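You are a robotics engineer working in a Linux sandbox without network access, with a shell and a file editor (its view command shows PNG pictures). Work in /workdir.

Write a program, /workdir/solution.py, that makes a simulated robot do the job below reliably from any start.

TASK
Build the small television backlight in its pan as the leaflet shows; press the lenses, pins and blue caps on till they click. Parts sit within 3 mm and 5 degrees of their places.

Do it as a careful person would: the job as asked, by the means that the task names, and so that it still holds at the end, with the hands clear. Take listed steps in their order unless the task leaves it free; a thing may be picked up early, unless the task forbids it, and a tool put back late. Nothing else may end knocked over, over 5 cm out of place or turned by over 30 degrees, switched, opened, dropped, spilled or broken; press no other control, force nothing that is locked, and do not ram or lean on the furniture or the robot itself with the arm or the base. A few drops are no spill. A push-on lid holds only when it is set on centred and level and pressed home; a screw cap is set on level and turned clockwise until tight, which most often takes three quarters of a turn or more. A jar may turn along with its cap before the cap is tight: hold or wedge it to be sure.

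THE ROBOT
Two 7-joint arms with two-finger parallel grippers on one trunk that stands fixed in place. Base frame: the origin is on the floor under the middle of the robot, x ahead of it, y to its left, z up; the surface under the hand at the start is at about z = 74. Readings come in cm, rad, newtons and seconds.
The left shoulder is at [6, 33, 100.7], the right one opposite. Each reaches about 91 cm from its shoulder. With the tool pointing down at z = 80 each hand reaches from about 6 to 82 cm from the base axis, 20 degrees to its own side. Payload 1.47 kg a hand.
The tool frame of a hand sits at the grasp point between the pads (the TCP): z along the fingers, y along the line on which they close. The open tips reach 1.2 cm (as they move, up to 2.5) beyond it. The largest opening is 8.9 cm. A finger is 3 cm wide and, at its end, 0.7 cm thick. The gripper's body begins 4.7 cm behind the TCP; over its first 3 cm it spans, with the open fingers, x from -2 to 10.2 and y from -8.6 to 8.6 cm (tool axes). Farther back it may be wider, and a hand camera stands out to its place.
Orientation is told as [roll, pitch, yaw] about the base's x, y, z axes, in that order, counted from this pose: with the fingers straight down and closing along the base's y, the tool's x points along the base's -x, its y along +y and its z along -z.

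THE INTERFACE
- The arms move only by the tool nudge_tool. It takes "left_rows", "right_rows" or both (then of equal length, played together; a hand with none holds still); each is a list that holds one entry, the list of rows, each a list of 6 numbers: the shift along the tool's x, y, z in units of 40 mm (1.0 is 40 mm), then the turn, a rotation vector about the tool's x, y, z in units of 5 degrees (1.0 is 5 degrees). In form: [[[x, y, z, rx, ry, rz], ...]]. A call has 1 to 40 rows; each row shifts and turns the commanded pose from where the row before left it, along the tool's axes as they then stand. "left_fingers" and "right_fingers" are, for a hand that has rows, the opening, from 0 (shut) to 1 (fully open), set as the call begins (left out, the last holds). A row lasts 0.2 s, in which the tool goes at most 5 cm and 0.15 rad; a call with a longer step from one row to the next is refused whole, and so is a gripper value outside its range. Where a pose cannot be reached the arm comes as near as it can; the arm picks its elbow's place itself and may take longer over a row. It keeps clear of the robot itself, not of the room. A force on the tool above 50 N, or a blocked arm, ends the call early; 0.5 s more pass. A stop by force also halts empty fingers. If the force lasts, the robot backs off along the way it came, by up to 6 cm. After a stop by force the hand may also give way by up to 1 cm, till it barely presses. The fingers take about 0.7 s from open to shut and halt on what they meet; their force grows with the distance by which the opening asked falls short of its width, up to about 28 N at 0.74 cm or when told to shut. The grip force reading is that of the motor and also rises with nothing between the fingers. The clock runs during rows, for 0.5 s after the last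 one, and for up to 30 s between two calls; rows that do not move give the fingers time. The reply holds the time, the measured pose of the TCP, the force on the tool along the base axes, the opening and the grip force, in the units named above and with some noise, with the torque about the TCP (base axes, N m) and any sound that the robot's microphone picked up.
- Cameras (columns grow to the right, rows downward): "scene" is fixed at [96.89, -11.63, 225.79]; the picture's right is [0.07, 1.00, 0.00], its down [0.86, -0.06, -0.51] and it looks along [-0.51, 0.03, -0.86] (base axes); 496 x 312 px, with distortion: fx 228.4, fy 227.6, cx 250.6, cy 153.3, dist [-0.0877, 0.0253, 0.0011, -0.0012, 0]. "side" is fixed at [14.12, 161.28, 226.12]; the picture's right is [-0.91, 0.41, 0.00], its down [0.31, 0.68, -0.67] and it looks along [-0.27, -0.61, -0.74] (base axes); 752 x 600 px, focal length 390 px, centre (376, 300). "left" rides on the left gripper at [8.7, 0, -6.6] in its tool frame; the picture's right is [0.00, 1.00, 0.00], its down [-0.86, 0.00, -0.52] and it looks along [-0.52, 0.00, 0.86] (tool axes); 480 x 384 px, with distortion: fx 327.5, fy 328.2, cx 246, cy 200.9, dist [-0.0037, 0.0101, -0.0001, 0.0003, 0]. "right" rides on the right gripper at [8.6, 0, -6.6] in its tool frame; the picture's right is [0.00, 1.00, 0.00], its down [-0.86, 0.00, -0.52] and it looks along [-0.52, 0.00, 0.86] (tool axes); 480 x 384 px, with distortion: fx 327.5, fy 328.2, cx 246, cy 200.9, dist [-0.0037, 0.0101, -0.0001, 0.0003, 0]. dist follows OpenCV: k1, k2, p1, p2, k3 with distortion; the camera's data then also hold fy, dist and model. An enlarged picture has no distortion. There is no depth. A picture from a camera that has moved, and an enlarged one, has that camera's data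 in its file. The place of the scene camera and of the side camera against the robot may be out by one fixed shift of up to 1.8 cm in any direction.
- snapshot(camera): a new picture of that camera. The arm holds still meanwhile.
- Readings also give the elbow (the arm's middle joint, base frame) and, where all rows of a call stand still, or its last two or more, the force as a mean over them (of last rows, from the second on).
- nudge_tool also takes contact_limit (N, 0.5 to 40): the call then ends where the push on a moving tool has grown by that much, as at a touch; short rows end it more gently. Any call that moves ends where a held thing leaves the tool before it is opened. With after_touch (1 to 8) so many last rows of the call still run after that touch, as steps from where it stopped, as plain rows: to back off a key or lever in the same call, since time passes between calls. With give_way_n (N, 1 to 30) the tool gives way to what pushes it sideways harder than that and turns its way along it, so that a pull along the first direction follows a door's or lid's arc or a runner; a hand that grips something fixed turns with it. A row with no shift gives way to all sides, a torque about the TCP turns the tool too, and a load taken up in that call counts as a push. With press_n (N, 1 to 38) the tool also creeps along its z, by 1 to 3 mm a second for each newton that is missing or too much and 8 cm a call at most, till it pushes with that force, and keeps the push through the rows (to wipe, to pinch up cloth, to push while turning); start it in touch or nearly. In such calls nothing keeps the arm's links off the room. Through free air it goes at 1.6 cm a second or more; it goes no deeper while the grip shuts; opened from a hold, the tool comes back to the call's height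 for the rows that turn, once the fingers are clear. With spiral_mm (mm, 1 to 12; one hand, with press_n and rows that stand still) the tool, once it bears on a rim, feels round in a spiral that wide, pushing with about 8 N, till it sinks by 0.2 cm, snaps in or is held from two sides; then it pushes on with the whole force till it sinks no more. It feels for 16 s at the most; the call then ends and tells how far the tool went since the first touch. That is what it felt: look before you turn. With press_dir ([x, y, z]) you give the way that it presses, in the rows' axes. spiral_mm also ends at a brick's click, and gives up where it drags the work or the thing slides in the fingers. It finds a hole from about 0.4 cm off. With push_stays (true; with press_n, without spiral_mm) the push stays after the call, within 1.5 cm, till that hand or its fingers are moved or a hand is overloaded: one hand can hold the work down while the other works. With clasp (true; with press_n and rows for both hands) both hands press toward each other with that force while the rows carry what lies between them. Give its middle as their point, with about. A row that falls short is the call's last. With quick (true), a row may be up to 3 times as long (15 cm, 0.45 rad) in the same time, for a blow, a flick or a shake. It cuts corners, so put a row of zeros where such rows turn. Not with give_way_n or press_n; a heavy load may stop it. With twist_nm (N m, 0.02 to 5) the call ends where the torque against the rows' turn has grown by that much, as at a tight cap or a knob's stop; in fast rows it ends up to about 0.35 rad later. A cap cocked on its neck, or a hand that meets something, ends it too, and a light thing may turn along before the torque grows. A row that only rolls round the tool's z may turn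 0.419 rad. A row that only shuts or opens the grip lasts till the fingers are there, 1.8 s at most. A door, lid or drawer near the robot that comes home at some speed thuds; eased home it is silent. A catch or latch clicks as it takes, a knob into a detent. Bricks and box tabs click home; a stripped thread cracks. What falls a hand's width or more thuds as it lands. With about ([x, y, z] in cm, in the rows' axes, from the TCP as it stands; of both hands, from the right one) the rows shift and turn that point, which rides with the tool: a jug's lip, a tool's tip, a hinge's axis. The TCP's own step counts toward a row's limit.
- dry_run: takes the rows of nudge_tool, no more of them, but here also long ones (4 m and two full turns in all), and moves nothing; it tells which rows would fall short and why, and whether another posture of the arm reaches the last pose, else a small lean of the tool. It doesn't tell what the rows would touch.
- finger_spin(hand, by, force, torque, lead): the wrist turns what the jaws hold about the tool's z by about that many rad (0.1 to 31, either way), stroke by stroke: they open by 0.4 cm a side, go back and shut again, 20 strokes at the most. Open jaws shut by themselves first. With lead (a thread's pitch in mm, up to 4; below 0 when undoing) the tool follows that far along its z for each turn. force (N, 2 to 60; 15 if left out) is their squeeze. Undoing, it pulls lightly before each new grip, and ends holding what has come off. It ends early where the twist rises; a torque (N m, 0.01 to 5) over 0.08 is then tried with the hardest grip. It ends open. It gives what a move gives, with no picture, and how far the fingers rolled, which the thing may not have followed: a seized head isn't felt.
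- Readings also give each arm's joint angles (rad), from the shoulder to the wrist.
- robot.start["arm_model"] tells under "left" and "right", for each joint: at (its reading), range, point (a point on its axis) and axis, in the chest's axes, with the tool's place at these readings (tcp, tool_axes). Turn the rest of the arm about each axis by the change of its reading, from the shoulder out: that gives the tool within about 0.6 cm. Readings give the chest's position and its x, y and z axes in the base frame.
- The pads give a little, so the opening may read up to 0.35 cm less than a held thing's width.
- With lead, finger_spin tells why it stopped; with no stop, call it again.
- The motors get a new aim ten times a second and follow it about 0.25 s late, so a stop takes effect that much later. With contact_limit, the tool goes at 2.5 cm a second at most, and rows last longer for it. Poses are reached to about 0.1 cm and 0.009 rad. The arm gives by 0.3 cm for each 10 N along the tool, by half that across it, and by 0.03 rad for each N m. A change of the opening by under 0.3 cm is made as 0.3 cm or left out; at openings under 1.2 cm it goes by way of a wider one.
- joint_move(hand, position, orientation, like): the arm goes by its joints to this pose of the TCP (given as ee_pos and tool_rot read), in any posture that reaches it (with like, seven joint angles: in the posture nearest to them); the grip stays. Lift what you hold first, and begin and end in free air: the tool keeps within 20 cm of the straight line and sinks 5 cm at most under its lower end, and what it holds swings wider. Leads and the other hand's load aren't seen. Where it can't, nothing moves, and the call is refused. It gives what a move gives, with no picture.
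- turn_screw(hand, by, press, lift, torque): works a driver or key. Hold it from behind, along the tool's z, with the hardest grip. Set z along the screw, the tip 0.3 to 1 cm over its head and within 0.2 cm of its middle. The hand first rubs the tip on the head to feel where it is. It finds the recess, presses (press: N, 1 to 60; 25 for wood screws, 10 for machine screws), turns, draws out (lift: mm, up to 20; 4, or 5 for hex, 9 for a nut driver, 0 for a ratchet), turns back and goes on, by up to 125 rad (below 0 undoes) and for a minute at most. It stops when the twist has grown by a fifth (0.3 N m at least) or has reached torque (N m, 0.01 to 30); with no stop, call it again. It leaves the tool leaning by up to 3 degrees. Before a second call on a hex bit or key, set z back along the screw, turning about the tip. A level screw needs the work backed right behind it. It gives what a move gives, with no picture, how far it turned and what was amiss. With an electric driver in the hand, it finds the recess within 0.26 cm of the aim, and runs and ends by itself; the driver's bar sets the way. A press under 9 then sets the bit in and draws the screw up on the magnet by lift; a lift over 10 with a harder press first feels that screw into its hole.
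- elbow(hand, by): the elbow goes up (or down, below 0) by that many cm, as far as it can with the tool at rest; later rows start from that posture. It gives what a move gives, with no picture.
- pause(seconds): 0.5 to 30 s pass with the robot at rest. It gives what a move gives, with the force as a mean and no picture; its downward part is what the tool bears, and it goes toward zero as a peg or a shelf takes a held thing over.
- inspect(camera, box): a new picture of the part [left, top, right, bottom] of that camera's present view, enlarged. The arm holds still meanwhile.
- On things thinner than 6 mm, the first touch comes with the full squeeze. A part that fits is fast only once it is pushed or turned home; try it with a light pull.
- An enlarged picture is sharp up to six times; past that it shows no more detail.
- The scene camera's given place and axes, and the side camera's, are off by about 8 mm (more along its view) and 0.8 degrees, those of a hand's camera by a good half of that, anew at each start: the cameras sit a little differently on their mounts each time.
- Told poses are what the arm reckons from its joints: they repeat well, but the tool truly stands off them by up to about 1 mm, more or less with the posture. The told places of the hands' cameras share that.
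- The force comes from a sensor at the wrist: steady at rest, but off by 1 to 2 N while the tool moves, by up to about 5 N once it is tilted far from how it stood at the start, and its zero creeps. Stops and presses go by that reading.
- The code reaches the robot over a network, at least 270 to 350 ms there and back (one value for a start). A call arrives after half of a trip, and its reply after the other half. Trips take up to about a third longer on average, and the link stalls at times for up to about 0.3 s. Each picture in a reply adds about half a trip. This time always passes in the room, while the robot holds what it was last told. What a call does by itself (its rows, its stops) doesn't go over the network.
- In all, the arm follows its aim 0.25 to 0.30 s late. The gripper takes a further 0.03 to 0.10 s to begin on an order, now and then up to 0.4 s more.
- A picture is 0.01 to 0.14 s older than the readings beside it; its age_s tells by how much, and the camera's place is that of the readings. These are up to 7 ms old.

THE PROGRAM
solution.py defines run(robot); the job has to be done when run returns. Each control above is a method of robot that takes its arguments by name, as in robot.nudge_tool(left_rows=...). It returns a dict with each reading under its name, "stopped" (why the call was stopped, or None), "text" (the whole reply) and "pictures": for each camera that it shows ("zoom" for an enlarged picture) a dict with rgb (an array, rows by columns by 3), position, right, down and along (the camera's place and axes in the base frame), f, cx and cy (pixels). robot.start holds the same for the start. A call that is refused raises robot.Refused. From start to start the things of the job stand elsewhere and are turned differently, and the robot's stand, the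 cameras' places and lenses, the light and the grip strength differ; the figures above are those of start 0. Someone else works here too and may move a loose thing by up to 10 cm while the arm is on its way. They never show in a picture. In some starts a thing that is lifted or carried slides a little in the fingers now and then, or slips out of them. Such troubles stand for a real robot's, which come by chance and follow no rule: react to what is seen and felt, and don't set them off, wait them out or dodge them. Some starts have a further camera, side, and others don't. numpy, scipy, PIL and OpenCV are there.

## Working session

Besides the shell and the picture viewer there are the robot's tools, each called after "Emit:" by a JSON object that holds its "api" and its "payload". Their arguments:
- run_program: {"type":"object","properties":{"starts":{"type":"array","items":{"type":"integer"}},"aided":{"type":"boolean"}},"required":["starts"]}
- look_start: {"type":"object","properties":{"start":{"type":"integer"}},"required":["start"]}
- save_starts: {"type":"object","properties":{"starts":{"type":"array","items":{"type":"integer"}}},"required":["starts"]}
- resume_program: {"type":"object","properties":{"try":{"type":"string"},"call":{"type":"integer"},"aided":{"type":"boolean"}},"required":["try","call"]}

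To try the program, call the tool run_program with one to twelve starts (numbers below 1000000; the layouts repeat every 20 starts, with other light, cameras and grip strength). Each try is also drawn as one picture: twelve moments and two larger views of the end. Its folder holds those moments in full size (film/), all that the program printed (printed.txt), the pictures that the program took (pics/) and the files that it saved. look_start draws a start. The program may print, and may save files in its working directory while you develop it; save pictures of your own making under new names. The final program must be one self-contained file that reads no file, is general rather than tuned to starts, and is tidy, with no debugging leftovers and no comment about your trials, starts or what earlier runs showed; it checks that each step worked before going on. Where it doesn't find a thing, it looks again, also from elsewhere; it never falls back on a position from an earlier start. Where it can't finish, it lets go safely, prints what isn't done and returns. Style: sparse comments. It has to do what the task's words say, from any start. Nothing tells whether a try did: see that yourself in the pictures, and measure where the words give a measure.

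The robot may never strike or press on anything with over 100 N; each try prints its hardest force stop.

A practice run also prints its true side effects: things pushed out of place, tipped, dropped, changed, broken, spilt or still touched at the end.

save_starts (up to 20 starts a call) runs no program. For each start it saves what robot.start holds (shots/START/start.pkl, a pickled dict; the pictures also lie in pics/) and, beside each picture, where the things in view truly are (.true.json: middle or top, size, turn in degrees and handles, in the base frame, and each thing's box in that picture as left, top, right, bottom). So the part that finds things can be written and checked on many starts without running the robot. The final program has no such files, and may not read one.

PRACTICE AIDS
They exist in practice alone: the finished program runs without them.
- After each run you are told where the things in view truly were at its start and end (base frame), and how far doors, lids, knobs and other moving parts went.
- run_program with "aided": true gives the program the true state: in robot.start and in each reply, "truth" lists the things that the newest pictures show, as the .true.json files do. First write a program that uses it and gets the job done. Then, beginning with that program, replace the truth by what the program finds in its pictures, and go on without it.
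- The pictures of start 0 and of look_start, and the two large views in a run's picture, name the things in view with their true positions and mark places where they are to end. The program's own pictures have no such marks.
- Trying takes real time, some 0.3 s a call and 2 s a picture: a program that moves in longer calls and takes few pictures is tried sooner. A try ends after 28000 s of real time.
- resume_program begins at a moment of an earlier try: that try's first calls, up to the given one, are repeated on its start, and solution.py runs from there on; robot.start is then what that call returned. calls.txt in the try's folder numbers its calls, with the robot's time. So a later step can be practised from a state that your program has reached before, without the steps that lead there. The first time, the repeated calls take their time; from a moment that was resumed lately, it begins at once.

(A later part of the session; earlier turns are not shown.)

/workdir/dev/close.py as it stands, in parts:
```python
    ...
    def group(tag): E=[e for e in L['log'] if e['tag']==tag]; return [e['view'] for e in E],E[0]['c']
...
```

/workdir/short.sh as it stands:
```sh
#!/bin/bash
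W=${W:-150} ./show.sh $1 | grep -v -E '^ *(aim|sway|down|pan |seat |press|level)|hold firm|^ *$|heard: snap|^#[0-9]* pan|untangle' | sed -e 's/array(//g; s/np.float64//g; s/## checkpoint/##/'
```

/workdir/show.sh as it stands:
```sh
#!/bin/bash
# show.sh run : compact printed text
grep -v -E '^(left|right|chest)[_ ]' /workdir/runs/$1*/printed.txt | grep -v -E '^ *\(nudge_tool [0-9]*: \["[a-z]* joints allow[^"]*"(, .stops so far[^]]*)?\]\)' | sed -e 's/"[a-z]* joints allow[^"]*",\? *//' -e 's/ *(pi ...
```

View /workdir/out/m.png

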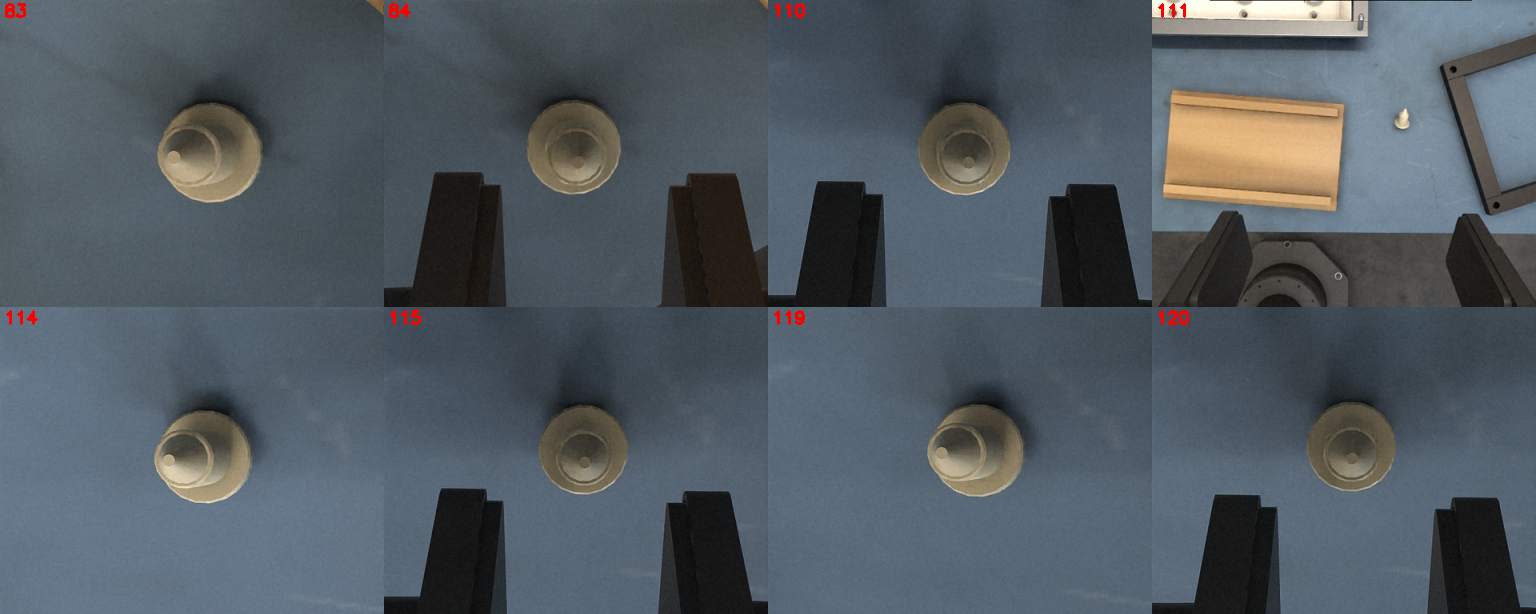

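```bash
cd /workdir && for s in 68; do echo "=== $s"; ./short.sh 022_start$s | grep -v nudge_tool | cut -c1-150 | awk '/done 3/{f=1} /done 10/{f=0} /done 12/{f=1} f'; done
```

```text
=== 68
## 143 t 283 done 3
#38 pick lens right fit 2.4 [63.7 10.6 78.5] [36. 25. .]
 short -.00 False width 1.72 [-.2 -.5 -1.3]
## 162 t 316 done 4
#42 pick lens right fit 2.4 [58.7 14.6 78.4] [48. 25. .]
 short .05 False width 1.77 [ . -.7 -1.2]
## 183 t 352 done 5
#46 pick lens right fit 2.4 [63.7 14.6 78.5] [36. 25. .]
 short .05 False width 1.77 [ . -.6 -1.2]
## 203 t 387 done 6
#50 pick lens right fit 2.4 [58.8 10.6 78.4] [36. 25. .]
 short .01 False width 1.77 [ .1 -.5 -1.3]
## 223 t 421 done 7
#54 #55 round .95 0 .95 [58.59 6.45 75.74] [58.59 6.45 75.73]
 pick lens right fit 2.4 [58.7 6.6 78.4] [36. 25. .]
 short -.11 False width 1.72 [ .3 -.2 -1.2]
## 245 t 458 done 8
#59 #60 round .93 178 .92 [63.57 6.44 75.52] [63.57 6.44 75.55]
 pick lens right shift 17.9 [63.7 6.5 78.2] [36. 25. .]
 short -.01 False width 1.77 [ .5 . -.5]
 set down [ 60.17 -33.9 77.06] [30. 25.1 .17] 179.99
## 262 t 490 done 8
#62 #63 round .88 178 .88 [ 60.02 -33.85 74.2 ] [ 60.03 -33.87 74.23]
 pick lens right shift 18.2 [ 60.1 -34. 76.9] [-36. 25. -.]
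 short .01 False width 1.77 [ . .2 -.4]
 set down [ 60.1 -33.96 77.08] [30. 25.21 .29] 179.99
## 277 t 517 done 8
#65 #66 round .87 177 .86 [ 59.98 -33.97 74.2 ] [ 59.99 -33.98 74.23]
 pick lens right shift 18.2 [ 60.1 -34.1 76.9] [-36. 25. -.]
 short -.02 True width 1.77 [-.2 -.1 -.5]
 set down [ 60.12 -33.95 77.05] [30. 25.21 .29] 179.99
## 293 t 546 done 8
#68 #69 round .89 1 .89 [ 59.95 -33.92 74.27] [ 59.95 -33.92 74.29]
 pick lens right fit 2.6 [ 60.1 -34. 77. ] [-36. 25. -.]
 short -.08 True width 1.77 [-.3 -.4 -.3]
## 314 t 579 done 9
#73 large .94 [80.31 .59 73.88] .28
 pick reflector right fit 3.3 [73.7 1.5 77.3] [ 82. -. -26.]
 short .09 False width .08 [-.4 -.2 -.9]
#76 seated .84 pan .93 [[.07, .07, .03], [.13, .07, .03], [.07, -.03, .06], [.13, -.03, .06]]
## 474 t 885 done 12
#111 large .98 [ 83.62 -53.15 76. ] .14
 pick diffuser right fit 8.0 [ 81.9 -39.6 77.8] [-84. 15. 10.]
 short .04 False width 2.44 [ .1 -.3 .4]
#114 #115 pan found .57 [-19.4 21.8 -.05] -.17
#117 seated .46 pan .00 [[.43, -.05, .17], [.05, -.06, -.29], [.42, .67, .01], [.04, .66, -.45]]
diffuser: it doesn't sit right
## 501 t 936 done 12
#118 large .2 [55.07 -1.99 76.5 ] 1.91
diffuser: it isn't where it was seen
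#119 #120 #121 search diffuser [([55. , -1. , 74.7]), (.79))]
## 512 t 960 done 12
#122 large .99 [54.97 -1.01 74.86] 9.31
#123 large .98 [54.98 -1. 74.84] 9.39
 pick diffuser right fit 2.5 [66.8 -1.2 78.6] [-1. 51. .]
 short -.07 False width 2.39 [-.6 -1.5 -1.6]
#129 seated .45 pan .00 [[-.3, 1.16, -.01], [.52, 1.19, .43], [-.25, -.39, -.33], [.57, -.36, .11]]
diffuser: it doesn't sit right
## 542 t 1011 done 12
#130 large .2 [55.2 -2.51 76.76] 1.65
diffuser: it isn't where it was seen
#131 #132 #133 search diffuser [([55. , -1.4, 74.6]), (.62))]
## 552 t 1031 done 12
#134 large .99 [54.74 -1.39 74.84] 8.96
#135 large .93 [54.73 -1.37 74.8 ] 9.30
#136 large .89 [54.74 -1.36 74.8 ] 9.29
 pick diffuser right fit 2.5 [66.6 -1.2 78.5] [ 1. 51. -.]
 short -.04 False width 2.39 [-1.1 -1.4 -1.6]
#142 seated .53 pan .00 [[-.04, .62, -.45], [.19, .65, .33], [-.03, .18, -.7], [.2, .2, .07]]
diffuser: it doesn't sit right
## 585 t 1092 done 12
#143 large .21 [54.54 -2.93 76.3 ] 2.64
diffuser: it isn't where it was seen
#144 #145 #146 search diffuser [([54.9, -1.9, 75.1]), (.84))]
dev abort
 END {'diffuser': 1, 'frame': 1, 'cap': 4}
```

```bash
cd /workdir && ./show.sh 022_start68 | awk '/474 t/{f=1} /501 t/{f=0} f' | cut -c1-170; python3 dev/rv.py 022_start68 4 0.8 59 60 62 63 113-116
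```

```text
## checkpoint 474 t 885 done 12
#111 large .98 [ 83.62 -53.15 76. ] .14
 level .96 [ 83.62 -53.15 75.97]
 pick diffuser right fit 8.0 [ 81.9 -39.6 77.8] [-84. 15. 10.]
 short .04 False width 2.44 [ .1 -.3 .4]
#112 hold firm .59 [ .07 -.08 . ] 1.75 loose .94 [ .54 .05 -.7 ] [-1.04 -3.41 -2.09]
#113 hold firm .77 [-.03 -.01 . ] .21 loose .96 [ .1 . -.17] [-.43 -.87 -.42]
 pan .00 [. . .] .0 .0
#114 #115 pan found .57 [-19.4 21.8 -.05] -.17
#116 hold firm .88 [-. . .] .1 loose .98 [-. .05 -.1 ] [-.23 -.54 -.22]
 pan .00 [. . .] .0 .0
 aim [-4. 19. 13.] [ .02 .01 -.04] [-.06 .07 .09]
 sway 1.4 [ . -.4 -1.4]
 down -.18 [-.3 -.3 -1.4]
#117 seated .46 pan .00 [[.43, -.05, .17], [.05, -.06, -.29], [.42, .67, .01], [.04, .66, -.45]]
diffuser: it doesn't sit right
```

View /workdir/out/m.png

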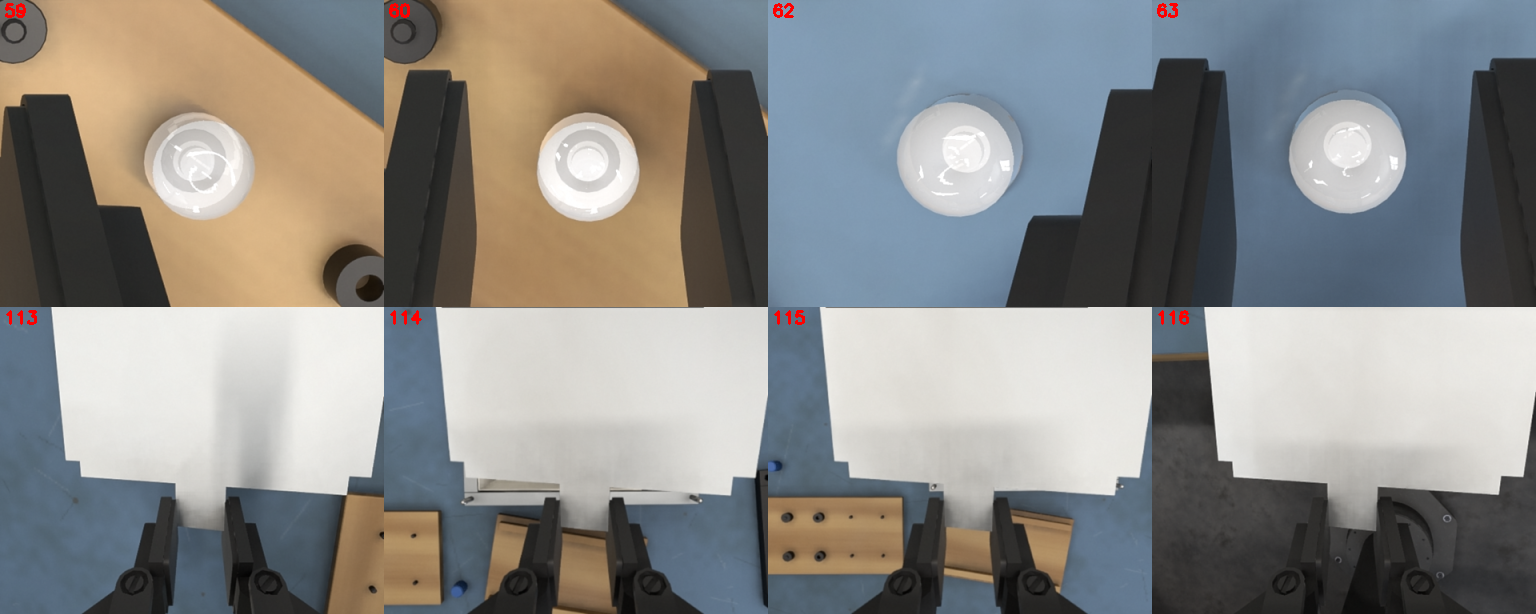

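```bash
cd /workdir && ./show.sh 022_start70 | grep -v -E "hold firm|level|untangle|nudge_tool.*out of reach" | cut -c1-150 | head -130
```

```text
#1 #2 #3 #4 #5 #6 #7 #8 #9 #10 [('strip', [49.5, -24.8, 74.5]), ('strip', [59.4, -43.8, 74.7]), ('strip', [51.7, -33.0, 74.5]), ('pin', [49.9, 13.6, 7
## checkpoint 23 t 42 done 0
#12 strip .79 2 [ 59.48 -43.82 75.02] .25
 pick strip right fit 2.1 [ 59.8 -41.7 77.8] [-99. 29. .]
 short -.08 True width 1.79 [ .7 -.5 3.1]
#15 pan .91 [-.03 -.07 -.1 ] .08 .59
 aim [ 9. 29. 1.] [ .03 -.03 . ] [ .04 .05 -.24]
 sway .04 [ .5 -.2 1. ]
 down .05 [1.4 .2 2.8]
#16 seated .61 pan .92 [[-.02, .05, -.12], [-.02, .05, -.13], [-.0, .04, .03], [-.0, .05, .02]]
## checkpoint 50 t 110 done 1
#17 #18 strip .95 2 [ 49.3 -24.72 74.55] 15.49
 pick strip right fit 3.1 [ 50.1 -24.3 77.3] [-10. 33. -18.]
 short .08 True width 1.79 [-.2 -1.6 6.8]
 set down [ 60.86 -53.64 76.67] [ . 27.4 5.4] .00
## checkpoint 70 t 146 done 1
#20 #21 strip .87 2 [ 51.75 -32.83 74.42] 5.98
 pick strip right fit 1.1 [ 50.2 -33.9 77.4] [29. 24. 3.]
 short -.07 False width 1.79 [ .4 . -.2]
 set down [ 50.07 -64.95 76.56] [-60. 28.88 -3.64] .00
## checkpoint 87 t 176 done 1
#23 #24 strip .89 2 [ 59.89 -53.41 73.87] 1.60
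strip: there is no room for the fingers
## checkpoint 91 t 182 done 1
#25 #26 strip .85 2 [ 50.89 -66.98 73.95] .69
 pick strip right fit 2.5 [ 50.1 -65.4 76.7] [-62. 22. .]
 short .13 True width 1.77 [-.8 -.6 5.3]
#29 pan .86 [-.02 -. .03] .0 .23
 aim [ 4. 23. -1.] [ .01 -.03 -.04] [ .23 -.1 -. ]
 sway .03 [ .9 . -.1]
 down -.02 [-.4 -.6 3. ]
#30 seated .60 pan .91 [[.04, .04, -.05], [.04, .04, -.03], [.0, .04, -.26], [.0, .04, -.24]]
## checkpoint 114 t 223 done 2
 drag strip right [ 56.43 -53.89 76.9 ] [-20.74 20. . ] [ 63.49 -55.17 74.02] 0
#31 #32 strip .94 2 [ 62.96 -54.82 73.85] .78
strip: there is no room for the fingers
## checkpoint 126 t 249 done 2
#33 #34 strip .85 2 [ 62.97 -54.84 73.91] 3.43
#35 strip .8 2 [ 62.95 -54.85 73.95] 4.61
 pick strip right fit 2.2 [ 61.9 -54.9 76.8] [ 5. 29. .]
 short .06 True width 1.77 [.1 .1 4.7]
#38 pan .94 [-. -.07 -.08] -.03 .09
 aim [ 6. 30. -1.] [-.03 .02 .04] [-.02 .01 .27]
 sway .12 [ 1.6 . -.2]
 down .06 [ .8 -.1 .1]
#39 seated .64 pan .93 [[-.0, .06, -.18], [-.0, .06, -.19], [-.02, .06, .02], [-.02, .05, .01]]
## checkpoint 153 t 303 done 3
 fell short [ 6.2 -17.22 -.57] [ .71 1.39 -1.19 .48 -1.91 -1.08 2.95]
#40 pick lens right fit 2.4 [60.3 18.2 78.4] [48. 25. .]
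 short -.00 False width 1.77 [ .5 -.4 -.6]
#43 pan .92 [-.01 .04 -.07] .13 .03
 seat .73 [-.04 .01 . ]
 aim [23. 25. .] [-.01 . -.04] [-.05 -.15 .23]
 down .21
 (nudge_tool 178: ['heard: snap'])
 press [ 3.4 -.7 21.8] True [ .08 .01 -.17]
## checkpoint 181 t 354 done 4
#44 pick lens right fit 2.4 [59.9 22.2 78.4] [48. 25. .]
 short -.06 False width 1.77 [ .8 -.3 -.6]
#47 pan .95 [ .02 .02 -.12] .02 .07
 seat .78 [-.07 . . ]
 aim [23. 25. -.] [ .03 -.02 .03] [-.1 -.17 .19]
 down .33
 (nudge_tool 197: ['heard: snap'])
 press [ 2.4 .1 20.3] True [ .03 -. -.03]
## checkpoint 200 t 390 done 5
#48 pick lens left fit 2.7 [59.6 26. 78.4] [-36. 25. -.]
 short .05 False width 1.77 [.1 .7 .4]
#51 pan .95 [-.02 .01 .01] .13 .12
 seat .82 [ .01 -. . ]
 aim [-37. 25. .] [-.03 . .01] [-.07 -.09 .13]
 down .18
 (nudge_tool 223: ['heard: snap'])
 press [ 3.5 -1.3 21.1] True [ .04 -.02 .01]
## checkpoint 226 t 438 done 6
#52 pick lens right fit 2.4 [55.3 17.7 78.4] [48. 25. .]
 short .00 False width 1.77 [ .6 . -.4]
#55 pan .92 [-.07 .03 -.06] .1 .14
 seat .75 [-.02 .02 . ]
 aim [11. 25. -.] [ . .02 -.05] [-.33 -.18 .02]
 down .25
 (nudge_tool 245: ['heard: snap'])
 press [ 3.3 -1.5 19.9] True [ .04 -.02 -.19]
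## checkpoint 248 t 481 done 7
#56 pick lens right fit 2.4 [54.9 21.7 78.4] [48. 25. .]
 short -.01 False width 1.77 [ .6 -.5 -.4]
#59 pan .91 [-.05 .01 -.02] .08 .19
 seat .73 [-.04 .03 . ]
 aim [10. 25. .] [ .01 .05 -.02] [-.02 .11 -.08]
 down .22
 (nudge_tool 266: ['heard: snap'])
 press [ 2.5 -.9 21. ] True [ .06 -.01 -.32]
## checkpoint 269 t 517 done 8
#60 pick lens right fit 2.4 [54.5 25.7 78.4] [48. 25. .]
 short .04 False width 1.77 [ .7 -.3 -.8]
#63 pan .92 [ .02 .01 -.04] -.06 .13
 seat .77 [-.05 .01 . ]
 aim [23. 25. .] [-.02 . -.02] [-.07 .03 .42]
 down .12
 press [ 3. -.8 21.8] False [ .02 .05 -.23]
 (nudge_tool 288: ['the right tool went since the first touch: [-.84, -.29, .0]'])
 press [ 5.8 -6.2 5.9] False [-.82 -.28 -.2 ]
#66 pan .33 [.26 .16 . ] .37 .0
#67 #68 pan found .91 [-1.14 .14 -.07] 95.31
#70 pan .93 [-.04 -.01 -.09] -.02 .09
 seat .78 [-.05 -.01 . ]
 aim [11. 25. .] [ .02 . -.04] [-.07 .1 -.12]
 down -.13
 press [ .2 -2.9 25. ] False [ .05 -.08 -.32]
 (nudge_tool 308: ['the right tool went since the first touch: [-1.14, -.32, .02]'])
 press [ 4.8 -4.1 5.9] False [-1.08 -.37 -.3 ]
#73 pan .41 [ .06 .14 -. ] 1.8 .01
#74 #75 pan found .87 [-1.36 .05 -.08] 97.08
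#77 pan .93 [-. -.04 -.09] -.03 .09
 seat .16 [.19 .15 . ]
 aim [13. 25. .] [-.02 -.02 -.01] [ .03 -.11 .31]
 down .17
 press [ .5 -1.9 25.3] False [ .08 -.01 .13]
 (nudge_tool 327: ['the right tool went since the first touch: [-.68, -1.26, -.43]', 'stopped in row 5 (right hand): it sank and bears again, or is he
 press [ .6 -.9 .5] False [-.53 -1.17 -.29]
 set down [ 66.18 -31.11 76.77] [-30. 25.32 .17] .00
## checkpoint 336 t 654 done 8
#79 #80 round .85 178 .85 [ 65.91 -30.72 74.11] [ 65.92 -30.71 74.16]
 pick lens right shift 18.6 [ 66.1 -30.7 76.8] [24. 25. -.]
 short 1.29 True width 2.73 [ .6 -.9 .2]
lens: the fingers didn't close on it
## checkpoint 345 t 670 done 8
#81 #82 round .9 2 .9 [ 65.98 -30.75 74.34] [ 65.98 -30.75 74.35]
 pick lens right fit 3.3 [ 66.1 -30.9 77.1] [-48. 25. .]
 short 1.34 True width 2.73 [ .4 -1.3 1.2]
```

```bash
cd /workdir && python3 dev/rv.py 022_start70 4 0.8 62 63 64 65 69 71 76 78 79 81
```

```text
(no output)
```

View /workdir/out/m.png

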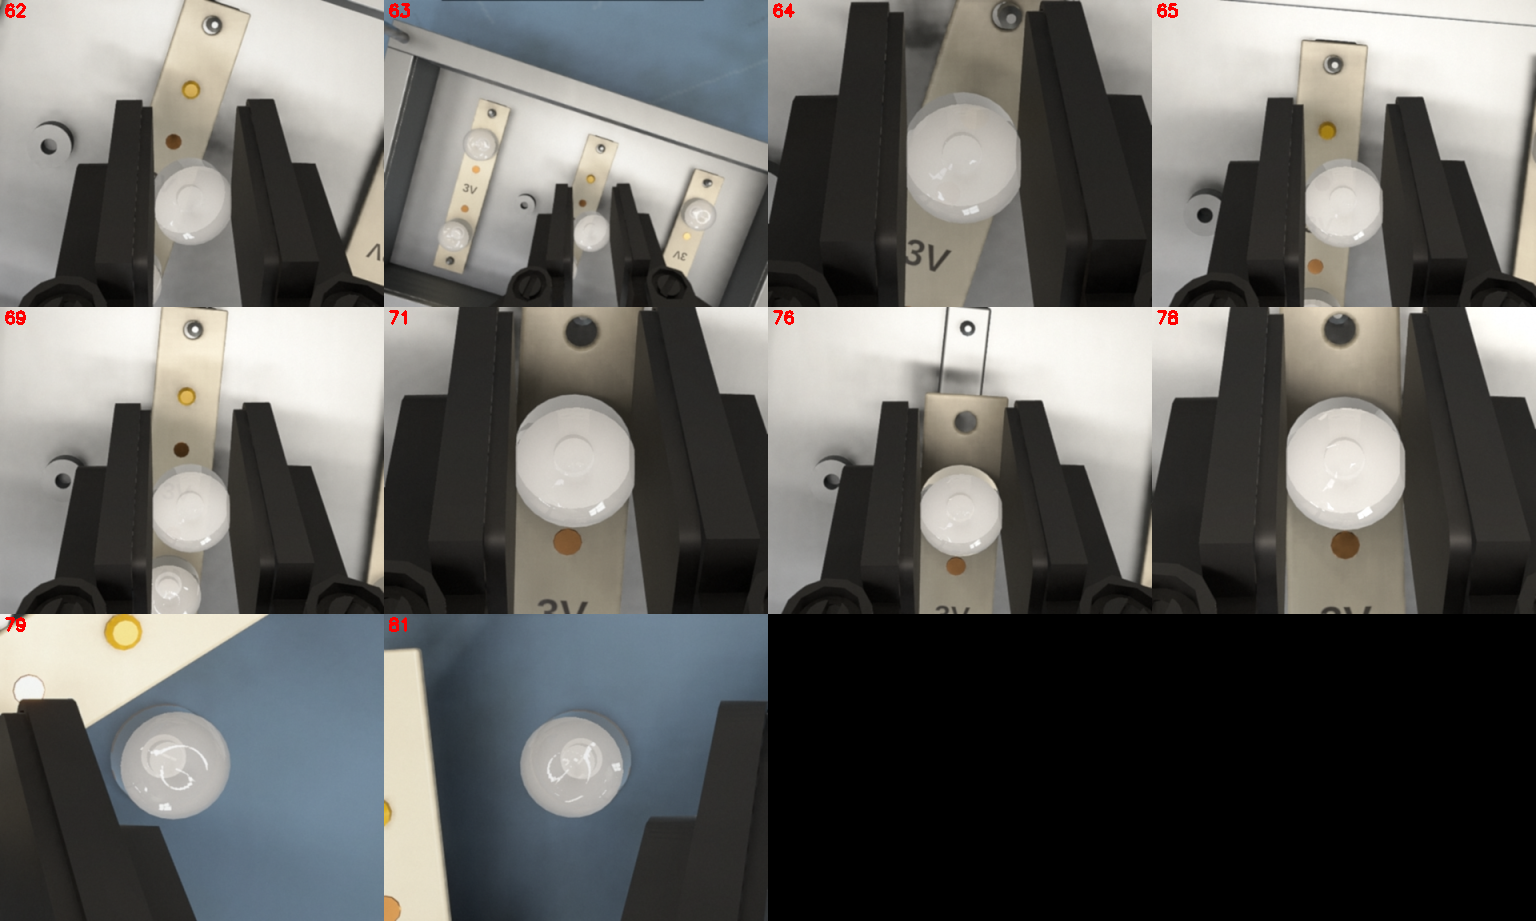

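```bash
cd /workdir && for s in 68 77 79 72; do echo "== $s"; ./show.sh 022_start$s | grep -E "pick|seat |aim|down|press|first touch|short" | grep -B5 -A3 "press.*False" | cut -c1-150; done | head -120
```

```text
== 68
 pick pin right fit 2.8 [ 56.8 -39.4 77.1] [-99. -10. .]
 short .00 False width .83 [.4 .1 .1]
 seat .83 [.02 .01 . ]
 aim [-. 29. 2.] [-.04 .02 -.03] [-.14 .21 .17]
 down .4
 press [ .6 -.7 21.9] False [-.01 . .03]
 (nudge_tool 425: ['the right tool went since the first touch: [-.25, -.12, -.38]', 'heard: snap', 'stopped in row 5 (right hand): it sank and bears a
 press [ .8 -.2 -1.7] True [-.18 -.12 -.35]
 pick pin right fit 2.5 [ 56.7 -33. 76.9] [-18. -10. .]
 short .04 False width .83 [.6 .2 .3]
 seat .77 [-.01 .01 . ]
 aim [-6. 29. .] [ .05 .07 -.04] [ .16 -.02 -.03]
 down .56
 press [ 1.1 -1.3 23.1] False [.03 .03 .36]
 (nudge_tool 471: ['the right tool went since the first touch: [-.22, -.18, -.38]', 'heard: snap', 'stopped in row 5 (right hand): it sank and bears a
 press [ 1.1 -.5 -1. ] True [-.09 -.13 -.02]
 pick diffuser right fit 8.0 [ 81.9 -39.6 77.8] [-84. 15. 10.]
== 77
 fell short [.22 1.31 .13] [ 1.1 1.44 -1.46 .54 -1.73 -1.62 2.89]
 pick cap left fit 3.0 [45.9 -9. 77.2] [-48. 15. .]
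 short .02 False width 1.28 [-.8 -.5 -.3]
 aim [-30. 15. -.] [ .02 .03 -.03] [-.04 .15 .1 ]
 down 1.01
 press [-.1 -1. 20.2] False [-.18 .1 .2 ]
 (nudge_tool 568: ['the left tool went since the first touch: [-1.05, .19, -.15]'])
 press [ 1.6 -1. 10. ] False [-1.23 .3 .08]
 aim [-30. 6. -.] [ .01 -.04 .06] [-. .04 -.11]
 down .45
 press [ 3.7 -3.8 21.3] True [ .04 -.05 .07]
== 79
 pick pin right fit 2.6 [61.3 -4.6 77. ] [ 45. -10. .]
 short .06 False width .85 [.2 .1 .2]
 seat .90 [ .01 -. . ]
 aim [38. 28. -.] [.05 .04 .02] [ .16 -.02 .04]
 down .5
 press [-1.5 -5. 23.2] False [-.39 -.4 .01]
 (nudge_tool 347: ['the right tool went since the first touch: [-.93, -.56, .01]'])
 press [ 6.8 -.4 5.3] False [-1.11 -.65 -.02]
 seat .63 [.01 . . ]
 aim [ 2. -3. 2.] [-.03 .03 -.08] [ .07 -.19 -.28]
 down .2
== 72
 pick lens left fit 4.1 [54.5 23.2 78.2] [-63. 15. .]
 short -.02 False width 1.81 [ .2 -.2 . ]
 seat .83 [-.02 .04 . ]
 aim [-21. 41. .] [-.03 .04 .06] [ .18 -.18 .05]
 down .22
 press [ 2.4 .3 21.9] False [ .02 .06 -.03]
 (nudge_tool 345: ['the left tool went since the first touch: [-.53, .79, -.18]'])
 press [ 2. -1.5 6.9] False [-.52 .62 -.16]
 seat .84 [-.03 -.03 . ]
 aim [-20. 41. .] [-. .01 -.01] [ .06 -.13 -.07]
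 down -.02
 press [ 2.9 .2 23. ] False [-. .04 -.09]
 (nudge_tool 360: ['the left tool went since the first touch: [-.88, .3, .0]'])
 press [ 2.4 -7.2 6.7] False [-.89 .27 -.07]
 seat .78 [-.01 .03 . ]
 aim [-20. 41. .] [-.03 .03 .05] [-.02 -.22 -.06]
 down -.04
 press [ 1.2 .7 23.9] False [ .01 .02 -.09]
 (nudge_tool 373: ['the left tool went since the first touch: [-.68, .06, -.08]'])
 press [ 1.4 -2.8 6.7] False [-.53 -.02 -.1 ]
 seat .86 [-.02 .03 . ]
 aim [-59. 41. .] [-.03 -.03 .04] [-.02 .06 .34]
 down -.02
 press [ 1.1 -3.7 23.3] False [-.07 -.11 -.07]
 (nudge_tool 385: ['the left tool went since the first touch: [-.82, .32, -.01]'])
 press [-1.8 -4. 8. ] False [-.91 .21 -.07]
 set down [ 54.39 -23.88 77.35] [-45. 14.78 -.06] 26.71
 pick lens right fit 3.6 [ 54.5 -24.1 77. ] [-36. 15. .]
 short .01 False width 1.72 [ .5 -.2 .1]
```

```bash
cd /workdir && cat > dev/presses.py <<'E'
import sys,glob,re,numpy as np
rows={}
for d in sorted(sum([glob.glob(f'/workdir/runs/{a}*') for a in sys.argv[1:]],[])):
    k=None
    for l in open(d+'/printed.txt'):
        m=re.match(r'\s+pick (\S+) (\S+) (\S+)',l)
        if m: k=m.group(1); side=m.group(2)
        m=re.match(r'\s+short (\S+)',l)
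        if m: short=float(m.group(1))
        m=re.match(r'\s+down (\S+)',l)
        if m: down=float(m.group(1)); first=True
        m=re.match(r'\s+press \[(.*)\] (\w+) \[(.*)\]',l)
        if m and first:
            first=False; f=[float(v) for v in m.group(1).split()]; p=[float(v) for v in m.group(3).split()]
            rows.setdefault(k,[]).append((m.group(2)=='True',short,down,f[2],*p))
np.set_printoptions(precision=2,suppress=True,linewidth=150)
for k,r in rows.items():
    r=np.array(r,float); print(k,len(r),'mean',r[r[:,0]>0].mean(0),'sd',r[r[:,0]>0].std(0),'min',r[r[:,0]>0].min(0)); print(r[r[:,0]==0])
E
python3 dev/presses.py 022 021 020
```

```text
lens 88 mean [ 1.    0.    0.22 25.04  0.03  0.   -0.03] sd [0.   0.05 0.08 2.22 0.04 0.07 0.14] min [ 1.   -0.11  0.05 19.8  -0.07 -0.13 -0.32]
[[ 0.    0.04  0.12 21.8   0.02  0.05 -0.23]
 [ 0.    0.04 -0.13 25.    0.05 -0.08 -0.32]
 [ 0.    0.04  0.17 25.3   0.08 -0.01  0.13]
 [ 0.   -0.02  0.22 21.9   0.02  0.06 -0.03]
 [ 0.   -0.02 -0.02 23.   -0.    0.04 -0.09]
 [ 0.   -0.02 -0.04 23.9   0.01  0.02 -0.09]
 [ 0.   -0.02 -0.02 23.3  -0.07 -0.11 -0.07]]
pin 20 mean [ 1.    0.02  0.28 24.45  0.02 -0.01  0.  ] sd [0.   0.05 0.07 1.9  0.04 0.06 0.08] min [ 1.   -0.08  0.19 19.2  -0.05 -0.08 -0.13]
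[[ 0.    0.    0.4  21.9  -0.01  0.    0.03]
 [ 0.    0.04  0.56 23.1   0.03  0.03  0.36]
 [ 0.    0.06  0.5  23.2  -0.39 -0.4   0.01]]
cap 29 mean [ 1.   -0.    0.4  21.3  -0.04  0.03 -0.17] sd [0.   0.05 0.22 3.41 0.09 0.11 0.18] min [ 1.   -0.13 -0.01 15.3  -0.2  -0.14 -0.6 ]
[[ 0.    0.02  1.01 20.2  -0.18  0.1   0.2 ]]
```

```bash
cd /workdir && ./short.sh 022_start72 | grep -v nudge_tool | cut -c1-150 | awk '/done 5/{f=1} /done 9/{f=0} f'; ./short.sh 022_start74 | grep -v nudge_tool | cut -c1-150 | awk '/done 7/{f=1} /done 9/{f=0} f'
```

```text
## 199 t 381 done 5
#53 pick lens right fit 2.5 [58.7 24.6 78.5] [48. 25. .]
 short .50 False width .00 [-1.5 1. 4. ]
lens: the fingers didn't close on it
## 208 t 397 done 5
#54 pick lens right fit 2.5 [53.7 24.6 78.5] [48. 25. .]
 short .13 False width .00 [-1.7 1.1 2. ]
lens: the fingers didn't close on it
## 216 t 411 done 5
#55 pick lens right fit 2.5 [53.6 20.6 78.5] [48. 25. .]
 short -.05 False width 1.76 [-.3 .3 .2]
## 238 t 444 done 6
#59 pick lens right fit 2.5 [53.6 16.6 78.4] [48. 25. .]
 short -.01 False width 1.76 [-.2 .3 .4]
## 258 t 477 done 7
#63 #64 round .17 98 .18 [58.25 24.76 75.95] [58.32 24.69 76.31]
lens: it isn't where it was seen
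#65 #66 #67 search lens [([57.6, 25.6, 75.5]), (.64))]
## 269 t 493 done 7
#68 #69 round .66 89 .67 [57.24 25.69 75.7 ] [57.22 25.71 75.73]
#70 round .72 89 .71 [57.25 25.68 75.68] [57.24 25.7 75.7 ]
 pick lens left turn 13.1 [56.5 26.9 77.7] [123. -10. .]
 short .05 False width 1.76 [-.6 -.4 .5]
 set down [ 53.65 -28.01 76.31] [ . 72. .] 17.32
## 287 t 543 done 7
#72 #73 round .9 5 .88 [ 55.29 -28.25 74.3 ] [ 55.29 -28.23 74.28]
 pick lens right fit 3.5 [ 55.4 -28.1 77. ] [48. 25. .]
 short -.01 False width 1.72 [ . .3 -.1]
## 312 t 587 done 8
#77 #78 round .35 85 .34 [53.63 24.12 76.13] [53.66 24.06 76.38]
lens: it isn't where it was seen
#79 #80 #81 search lens [([54.1, 24.1, 75.7]), (.76))]
## 323 t 604 done 8
#82 #83 round .92 27 .7 [54.19 23.79 75.53] [54.11 23.86 75.31]
 pick lens left fit 4.1 [54.5 23.2 78.2] [-63. 15. .]
 short -.02 False width 1.81 [ .2 -.2 . ]
 set down [ 54.39 -23.88 77.35] [-45. 14.78 -.06] 26.71
## 394 t 769 done 8
#97 #98 round .81 0 .81 [ 53.99 -23.75 74.39] [ 53.99 -23.75 74.39]
 pick lens right fit 3.6 [ 54.5 -24.1 77. ] [-36. 15. .]
 short .01 False width 1.72 [ .5 -.2 .1]
## 181 t 332 done 7
#46 pick lens right fit 2.4 [62.6 19.2 78.5] [48. 25. .]
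 short .07 False width 1.75 [-.4 -.7 -.2]
lens: it slipped out of the fingers
#48 #49 #50 search lens [([69.9, 8.2, 74.9]), (.86))]
## 200 t 370 done 7
#51 pick lens right fit 2.4 [57.6 19. 78.5] [48. 25. .]
 short .05 False width 1.75 [ . -1. -.3]
## 218 t 406 done 8
#55 #56 round .92 1 .91 [70.04 8.17 74.64] [70.03 8.16 74.63]
#57 round .93 1 .93 [70.04 8.16 74.64] [70.04 8.16 74.63]
 pick lens left fit 2.9 [70.2 8.2 77.3] [12. 25. -.]
 short .05 False width 1.63 [ .4 .4 -.9]
lens: it slipped out of the fingers
#59 #60 #61 search lens [([63.1, 2.9, 74.9]), (.65))]
## 241 t 446 done 8
#62 #63 round .93 7 .89 [63.05 2.96 75.23] [63.05 2.98 75.23]
 pick lens right fit 2.4 [63.2 3.1 77.9] [36. 25. .]
 short -.08 False width 1.75 [-.4 -.8 -.6]
```

```bash
cd /workdir && grep -v -E '^(left|right|chest)[_ ]' runs/022_start72/printed.txt | awk '/checkpoint 199/{f=1} /checkpoint 238/{f=0} f' | cut -c1-330; sed -n 196,222p runs/022_start72/calls.txt | cut -c1-220
```

```text
## checkpoint 199 t 381 done 5
         (pic 53 call 201)
   pick lens right fit 2.5 [58.7 24.6 78.5] [48. 25.  0.]
      short 0.50 False width 0.00 [-1.5  1.   4. ]
lens: the fingers didn't close on it
## checkpoint 208 t 397 done 5
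         (pic 54 call 210)
   pick lens right fit 2.5 [53.7 24.6 78.5] [48. 25.  0.]
      short 0.13 False width 0.00 [-1.7  1.1  2. ]
lens: the fingers didn't close on it
## checkpoint 216 t 411 done 5
         (pic 55 call 218)
   pick lens right fit 2.5 [53.6 20.6 78.5] [48. 25.  0.]
      short -0.05 False width 1.76 [-0.3  0.3  0.2]
         (pic 56 call 224)
      hold firm 0.95 [ 0.04 -0.04  0.  ] 0.0 loose 0.96 [ 0.03 -0.06 -0.05] [0. 0. 0.]
         (pic 57 call 227)
      hold firm 0.84 [ 0. -0.  0.] 0.0 loose 0.85 [-0.02 -0.01 -0.06] [0. 0. 0.]
         (pic 58 call 228)
      pan 0.90 [-0.12  0.03 -0.1 ] 0.04 0.16
      seat 0.80 [-0.    0.01  0.  ]
      aim [18. 25.  0.] [-0.06  0.02  0.05] [-0.03  0.11 -0.35]
      down 0.41
         (nudge_tool 235: ['heard: snap'])
      press [-0.1  0.4 25.5] True [ 0.01 -0.04  0.22]
196 375.8 s nudge_tool
197 377.5 s nudge_tool
198 379.6 s nudge_tool
199 381.3 s nudge_tool
200 384.1 s nudge_tool
201 384.5 s inspect
202 385.9 s nudge_tool
203 388.0 s nudge_tool
204 389.0 s nudge_tool
205 391.5 s nudge_tool
206 393.4 s nudge_tool
207 395.7 s nudge_tool
208 397.4 s nudge_tool
209 398.9 s nudge_tool
210 399.3 s inspect
211 400.7 s nudge_tool
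212 402.8 s nudge_tool
213 405.4 s nudge_tool
214 407.3 s nudge_tool
215 409.2 s nudge_tool
216 410.9 s nudge_tool
217 412.1 s nudge_tool
218 412.5 s inspect
219 413.9 s nudge_tool
220 416.0 s nudge_tool
221 418.6 s nudge_tool
222 420.5 s nudge_tool
```

```bash
cd /workdir && python3 dev/rv.py 022_start72 4 0.8 53 54 63 64 68 69 70 72 77 78 82 83
```

```text
(no output)
```

View /workdir/out/m.png

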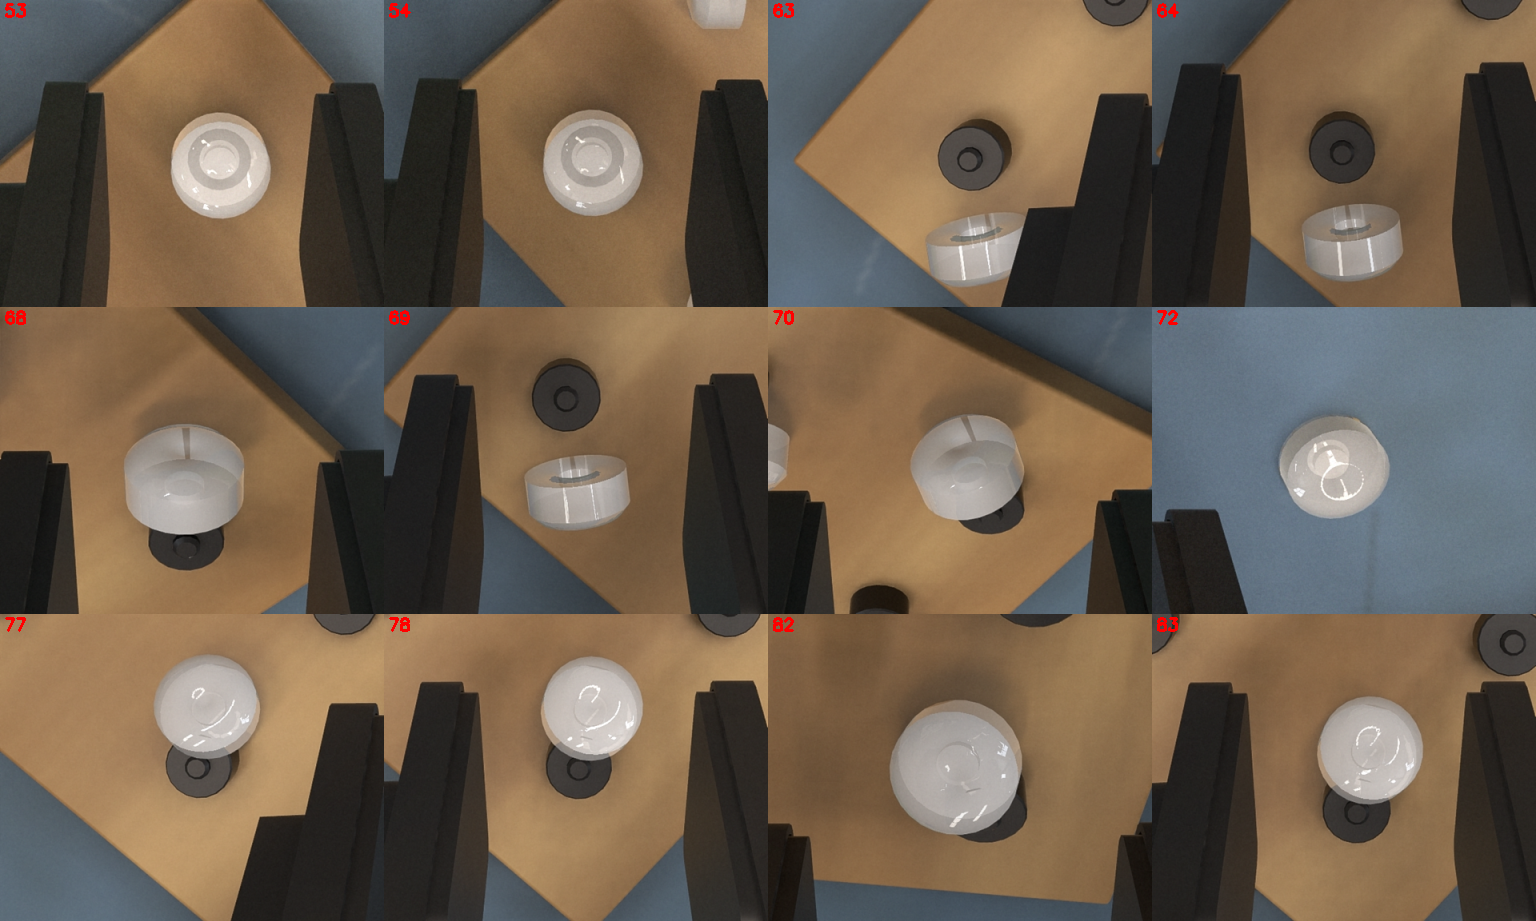

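```bash
cd /workdir && for s in 69 73; do echo "== $s"; ./show.sh 022_start$s | grep -v -E "hold firm|untangle|nudge_tool.*out of reach" | cut -c1-170 | head -70; done
```

```text
== 69
#1 #2 #3 #4 #5 #6 #7 #8 #9 #10 [('strip', [50.0, 2.4, 75.0]), ('strip', [56.7, -40.8, 74.0]), ('strip', [55.6, -37.2, 74.0]), ('pin', [66.3, .1, 74.8]), ('cap', [47.2, 15
## checkpoint 23 t 41 done 0
#11 #12 strip .95 2 [49.85 2.44 74.58] 8.00
 level .55 [49.86 2.41 74.81]
 pick strip left fit 1.8 [47.5 3.1 77. ] [-20. 36. 4.]
 short -.05 True width 1.84 [-.8 -1.7 4.4]
#15 pan .86 [-.17 -.08 -.09] .14 .92
 aim [-4. 29. -1.] [.01 .03 .07] [-.27 -.13 -.16]
 sway .24 [ .4 -.1 .3]
 down -.04 [-1.4 1. 3.1]
#16 seated .72 pan .92 [[-.04, .05, -.3], [-.04, .06, -.3], [.02, .05, -.03], [.02, .06, -.04]]
## checkpoint 50 t 105 done 1
#18 strip .88 2 [ 55.59 -37.24 73.99] .19
 level .88 [ 55.59 -37.24 74. ]
#19 strip .89 2 [ 55.58 -37.25 74. ] .45
 level .89 [ 55.58 -37.25 74. ]
 pick strip right fit 2.7 [ 54.8 -38.1 76.8] [46. 29. -.]
 short .17 True width 1.77 [-1.9 1.3 6.9]
#22 pan .62 [.1 .1 .05] -.17 .05
 (nudge_tool 73: ['stopped in row 4 (right hand): the held thing left the tool; the commanded pose is now the measured one'])
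strip: it slipped out of the fingers
#23 #24 #25 search strip [(array([ 59.6, -27.5, 73.8]), np.float64(.77))]
## checkpoint 82 t 157 done 1
#26 #27 strip .06 0 [ 56.35 -40.79 74.7 ] 27.07
 level .05 [ 56.07 -40.7 74. ]
strip: it isn't where it was seen
#28 #29 #30 search strip [(array([ 69.7, -14.7, 74.9]), np.float64(.52))]
## checkpoint 92 t 170 done 1
#31 #32 strip .69 2 [ 69.79 -14.6 74.58] 7.37
 level .57 [ 69.79 -14.62 74.55]
 pick strip right fit 2.8 [ 68. -14.8 77.3] [-6. 23. 8.]
 short .07 True width .00 [-1.3 -2.2 1.9]
strip: the fingers didn't close on it
## checkpoint 104 t 193 done 1
#33 #34 strip .35 0 [ 59.56 -27.48 74.4 ] 3.42
 level .34 [ 59.57 -27.5 74. ]
strip: it isn't where it was seen
#35 #36 #37 search strip []
#38 #39 #40 #41 #42 #43 #44 #45 #46 #47 search strip []
#48 #49 #50 #51 #52 #53 #54 #55 #56 #57 #58 #59 #60 #61 #62 #63 #64 search strip []
## checkpoint 176 t 312 done 1
#65 #66 strip .8 2 [ 69.89 -14.01 74.46] 3.84
 level .72 [ 69.85 -13.94 74.3 ]
 pick strip right fit 10.0 [ 71.7 -13.9 77.3] [-1. 30. -4.]
 short 2.52 True width 2.69 [-.5 .1 -.6]
strip: the fingers didn't close on it
## checkpoint 187 t 338 done 1
#67 #68 strip .7 2 [ 69.97 -13.96 74.57] 16.74
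 level .66 [ 69.84 -13.95 74.3 ]
strip: there is no room for the fingers
dev abort



 END {'strip': 2, 'lens': 6, 'reflector': 1, 'pin': 2, 'diffuser': 1, 'frame': 1, 'cap': 4}
== 73
#1 #2 #3 #4 #5 #6 #7 #8 #9 #10 [('strip', [63.6, -39.9, 74.8]), ('strip', [59.5, -19.1, 74.7]), ('strip', [52.0, 12.9, 74.0]), ('pin', [68.9, 14.9, 74.6]), ('cap', [63.0,
## checkpoint 23 t 39 done 0
#11 #12 strip .91 2 [ 63.7 -39.9 74.78] 1.52
 level .86 [ 63.69 -39.91 74.85]
 pick strip right fit 2.2 [ 60.6 -37.1 77.6] [-42. 29. .]
 short .01 False width 1.80 [.2 .3 . ]
#15 pan .90 [ .04 -.08 .04] .12 .41
 aim [-3. 29. -.] [-.01 .01 .02] [.01 .17 .01]
 sway .06 [.7 .5 .8]
 down .05 [-.8 . 3.9]
#16 seated .59 pan .90 [[-.04, .05, -.11], [-.04, .05, -.11], [-.01, .05, -.13], [-.01, .05, -.12]]
## checkpoint 46 t 90 done 1
#17 #18 strip .89 2 [ 59.67 -19.28 74.76] 2.58
 level .87 [ 59.68 -19.29 74.74]
 pick strip right fit 2.3 [ 59.5 -22. 77.5] [86. 22. .]
 short .06 True width 1.80 [-3.7 -.9 4.9]
#21 pan .93 [-.02 . .1 ] -.1 .22
 (nudge_tool 64: ['stopped in row 4 (right hand): the held thing left the tool; the commanded pose is now the measured one'])
strip: it slipped out of the fingers
#22 #23 #24 search strip [(array([ 74. , -25.5, 74.2]), np.float64(.54))]
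## checkpoint 74 t 129 done 1
#25 #26 strip .82 2 [ 74.1 -25.59 74.27] 2.22
 level .82 [ 74.1 -25.59 74.3 ]
strip: there is no room for the fingers
## checkpoint 78 t 135 done 1
#27 #28 strip .89 2 [52.11 12.74 73.87] .78
 level .75 [52.1 12.73 74. ]
 pick strip right fit 5.9 [52.1 10.6 76.7] [91. 28. -.]
 short .30 True width 1.80 [-.4 -.9 5.4]
#31 pan .90 [.01 .01 .04] .03 .28
 aim [-2. 32. 1.] [-.01 .02 . ] [-.09 .08 .14]
 sway .4 [ 1.7 -.1 3.8]
 down .04 [.9 .3 1.2]
#32 seated .65 pan .93 [[-.07, .04, -.15], [-.07, .05, -.14], [-.03, .04, -.03], [-.03, .05, -.01]]
## checkpoint 100 t 172 done 2
#33 #34 strip .83 2 [ 74.04 -25.6 74.38] 8.78
 level .82 [ 74.06 -25.58 74.3 ]
strip: there is no room for the fingers
## checkpoint 104 t 177 done 2
#35 #36 strip .83 2 [ 74.07 -25.57 74.26] 2.46
 level .81 [ 74.07 -25.57 74.3 ]
strip: there is no room for the fingers
## checkpoint 108 t 181 done 2
#37 #38 strip .82 2 [ 74.05 -25.57 74.38] 9.42
 level .75 [ 74.05 -25.59 74.3 ]
strip: there is no room for the fingers
## checkpoint 112 t 185 done 2
#39 #40 strip .83 2 [ 74.05 -25.61 74.37] 8.62
 level .82 [ 74.06 -25.59 74.3 ]
strip: there is no room for the fingers
## checkpoint 116 t 191 done 2
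#41 #42 strip .82 2 [ 74.05 -25.57 74.29] 2.75
 level .81 [ 74.05 -25.58 74.3 ]
strip: there is no room for the fingers
## checkpoint 120 t 195 done 2
#43 #44 strip .82 2 [ 74.06 -25.59 74.27] 3.87
 level .81 [ 74.06 -25.6 74.3 ]
strip: there is no room for the fingers
dev abort



 END {'strip': 1, 'lens': 6, 'reflector': 1, 'pin': 2, 'diffuser': 1, 'frame': 1, 'cap': 4}
```

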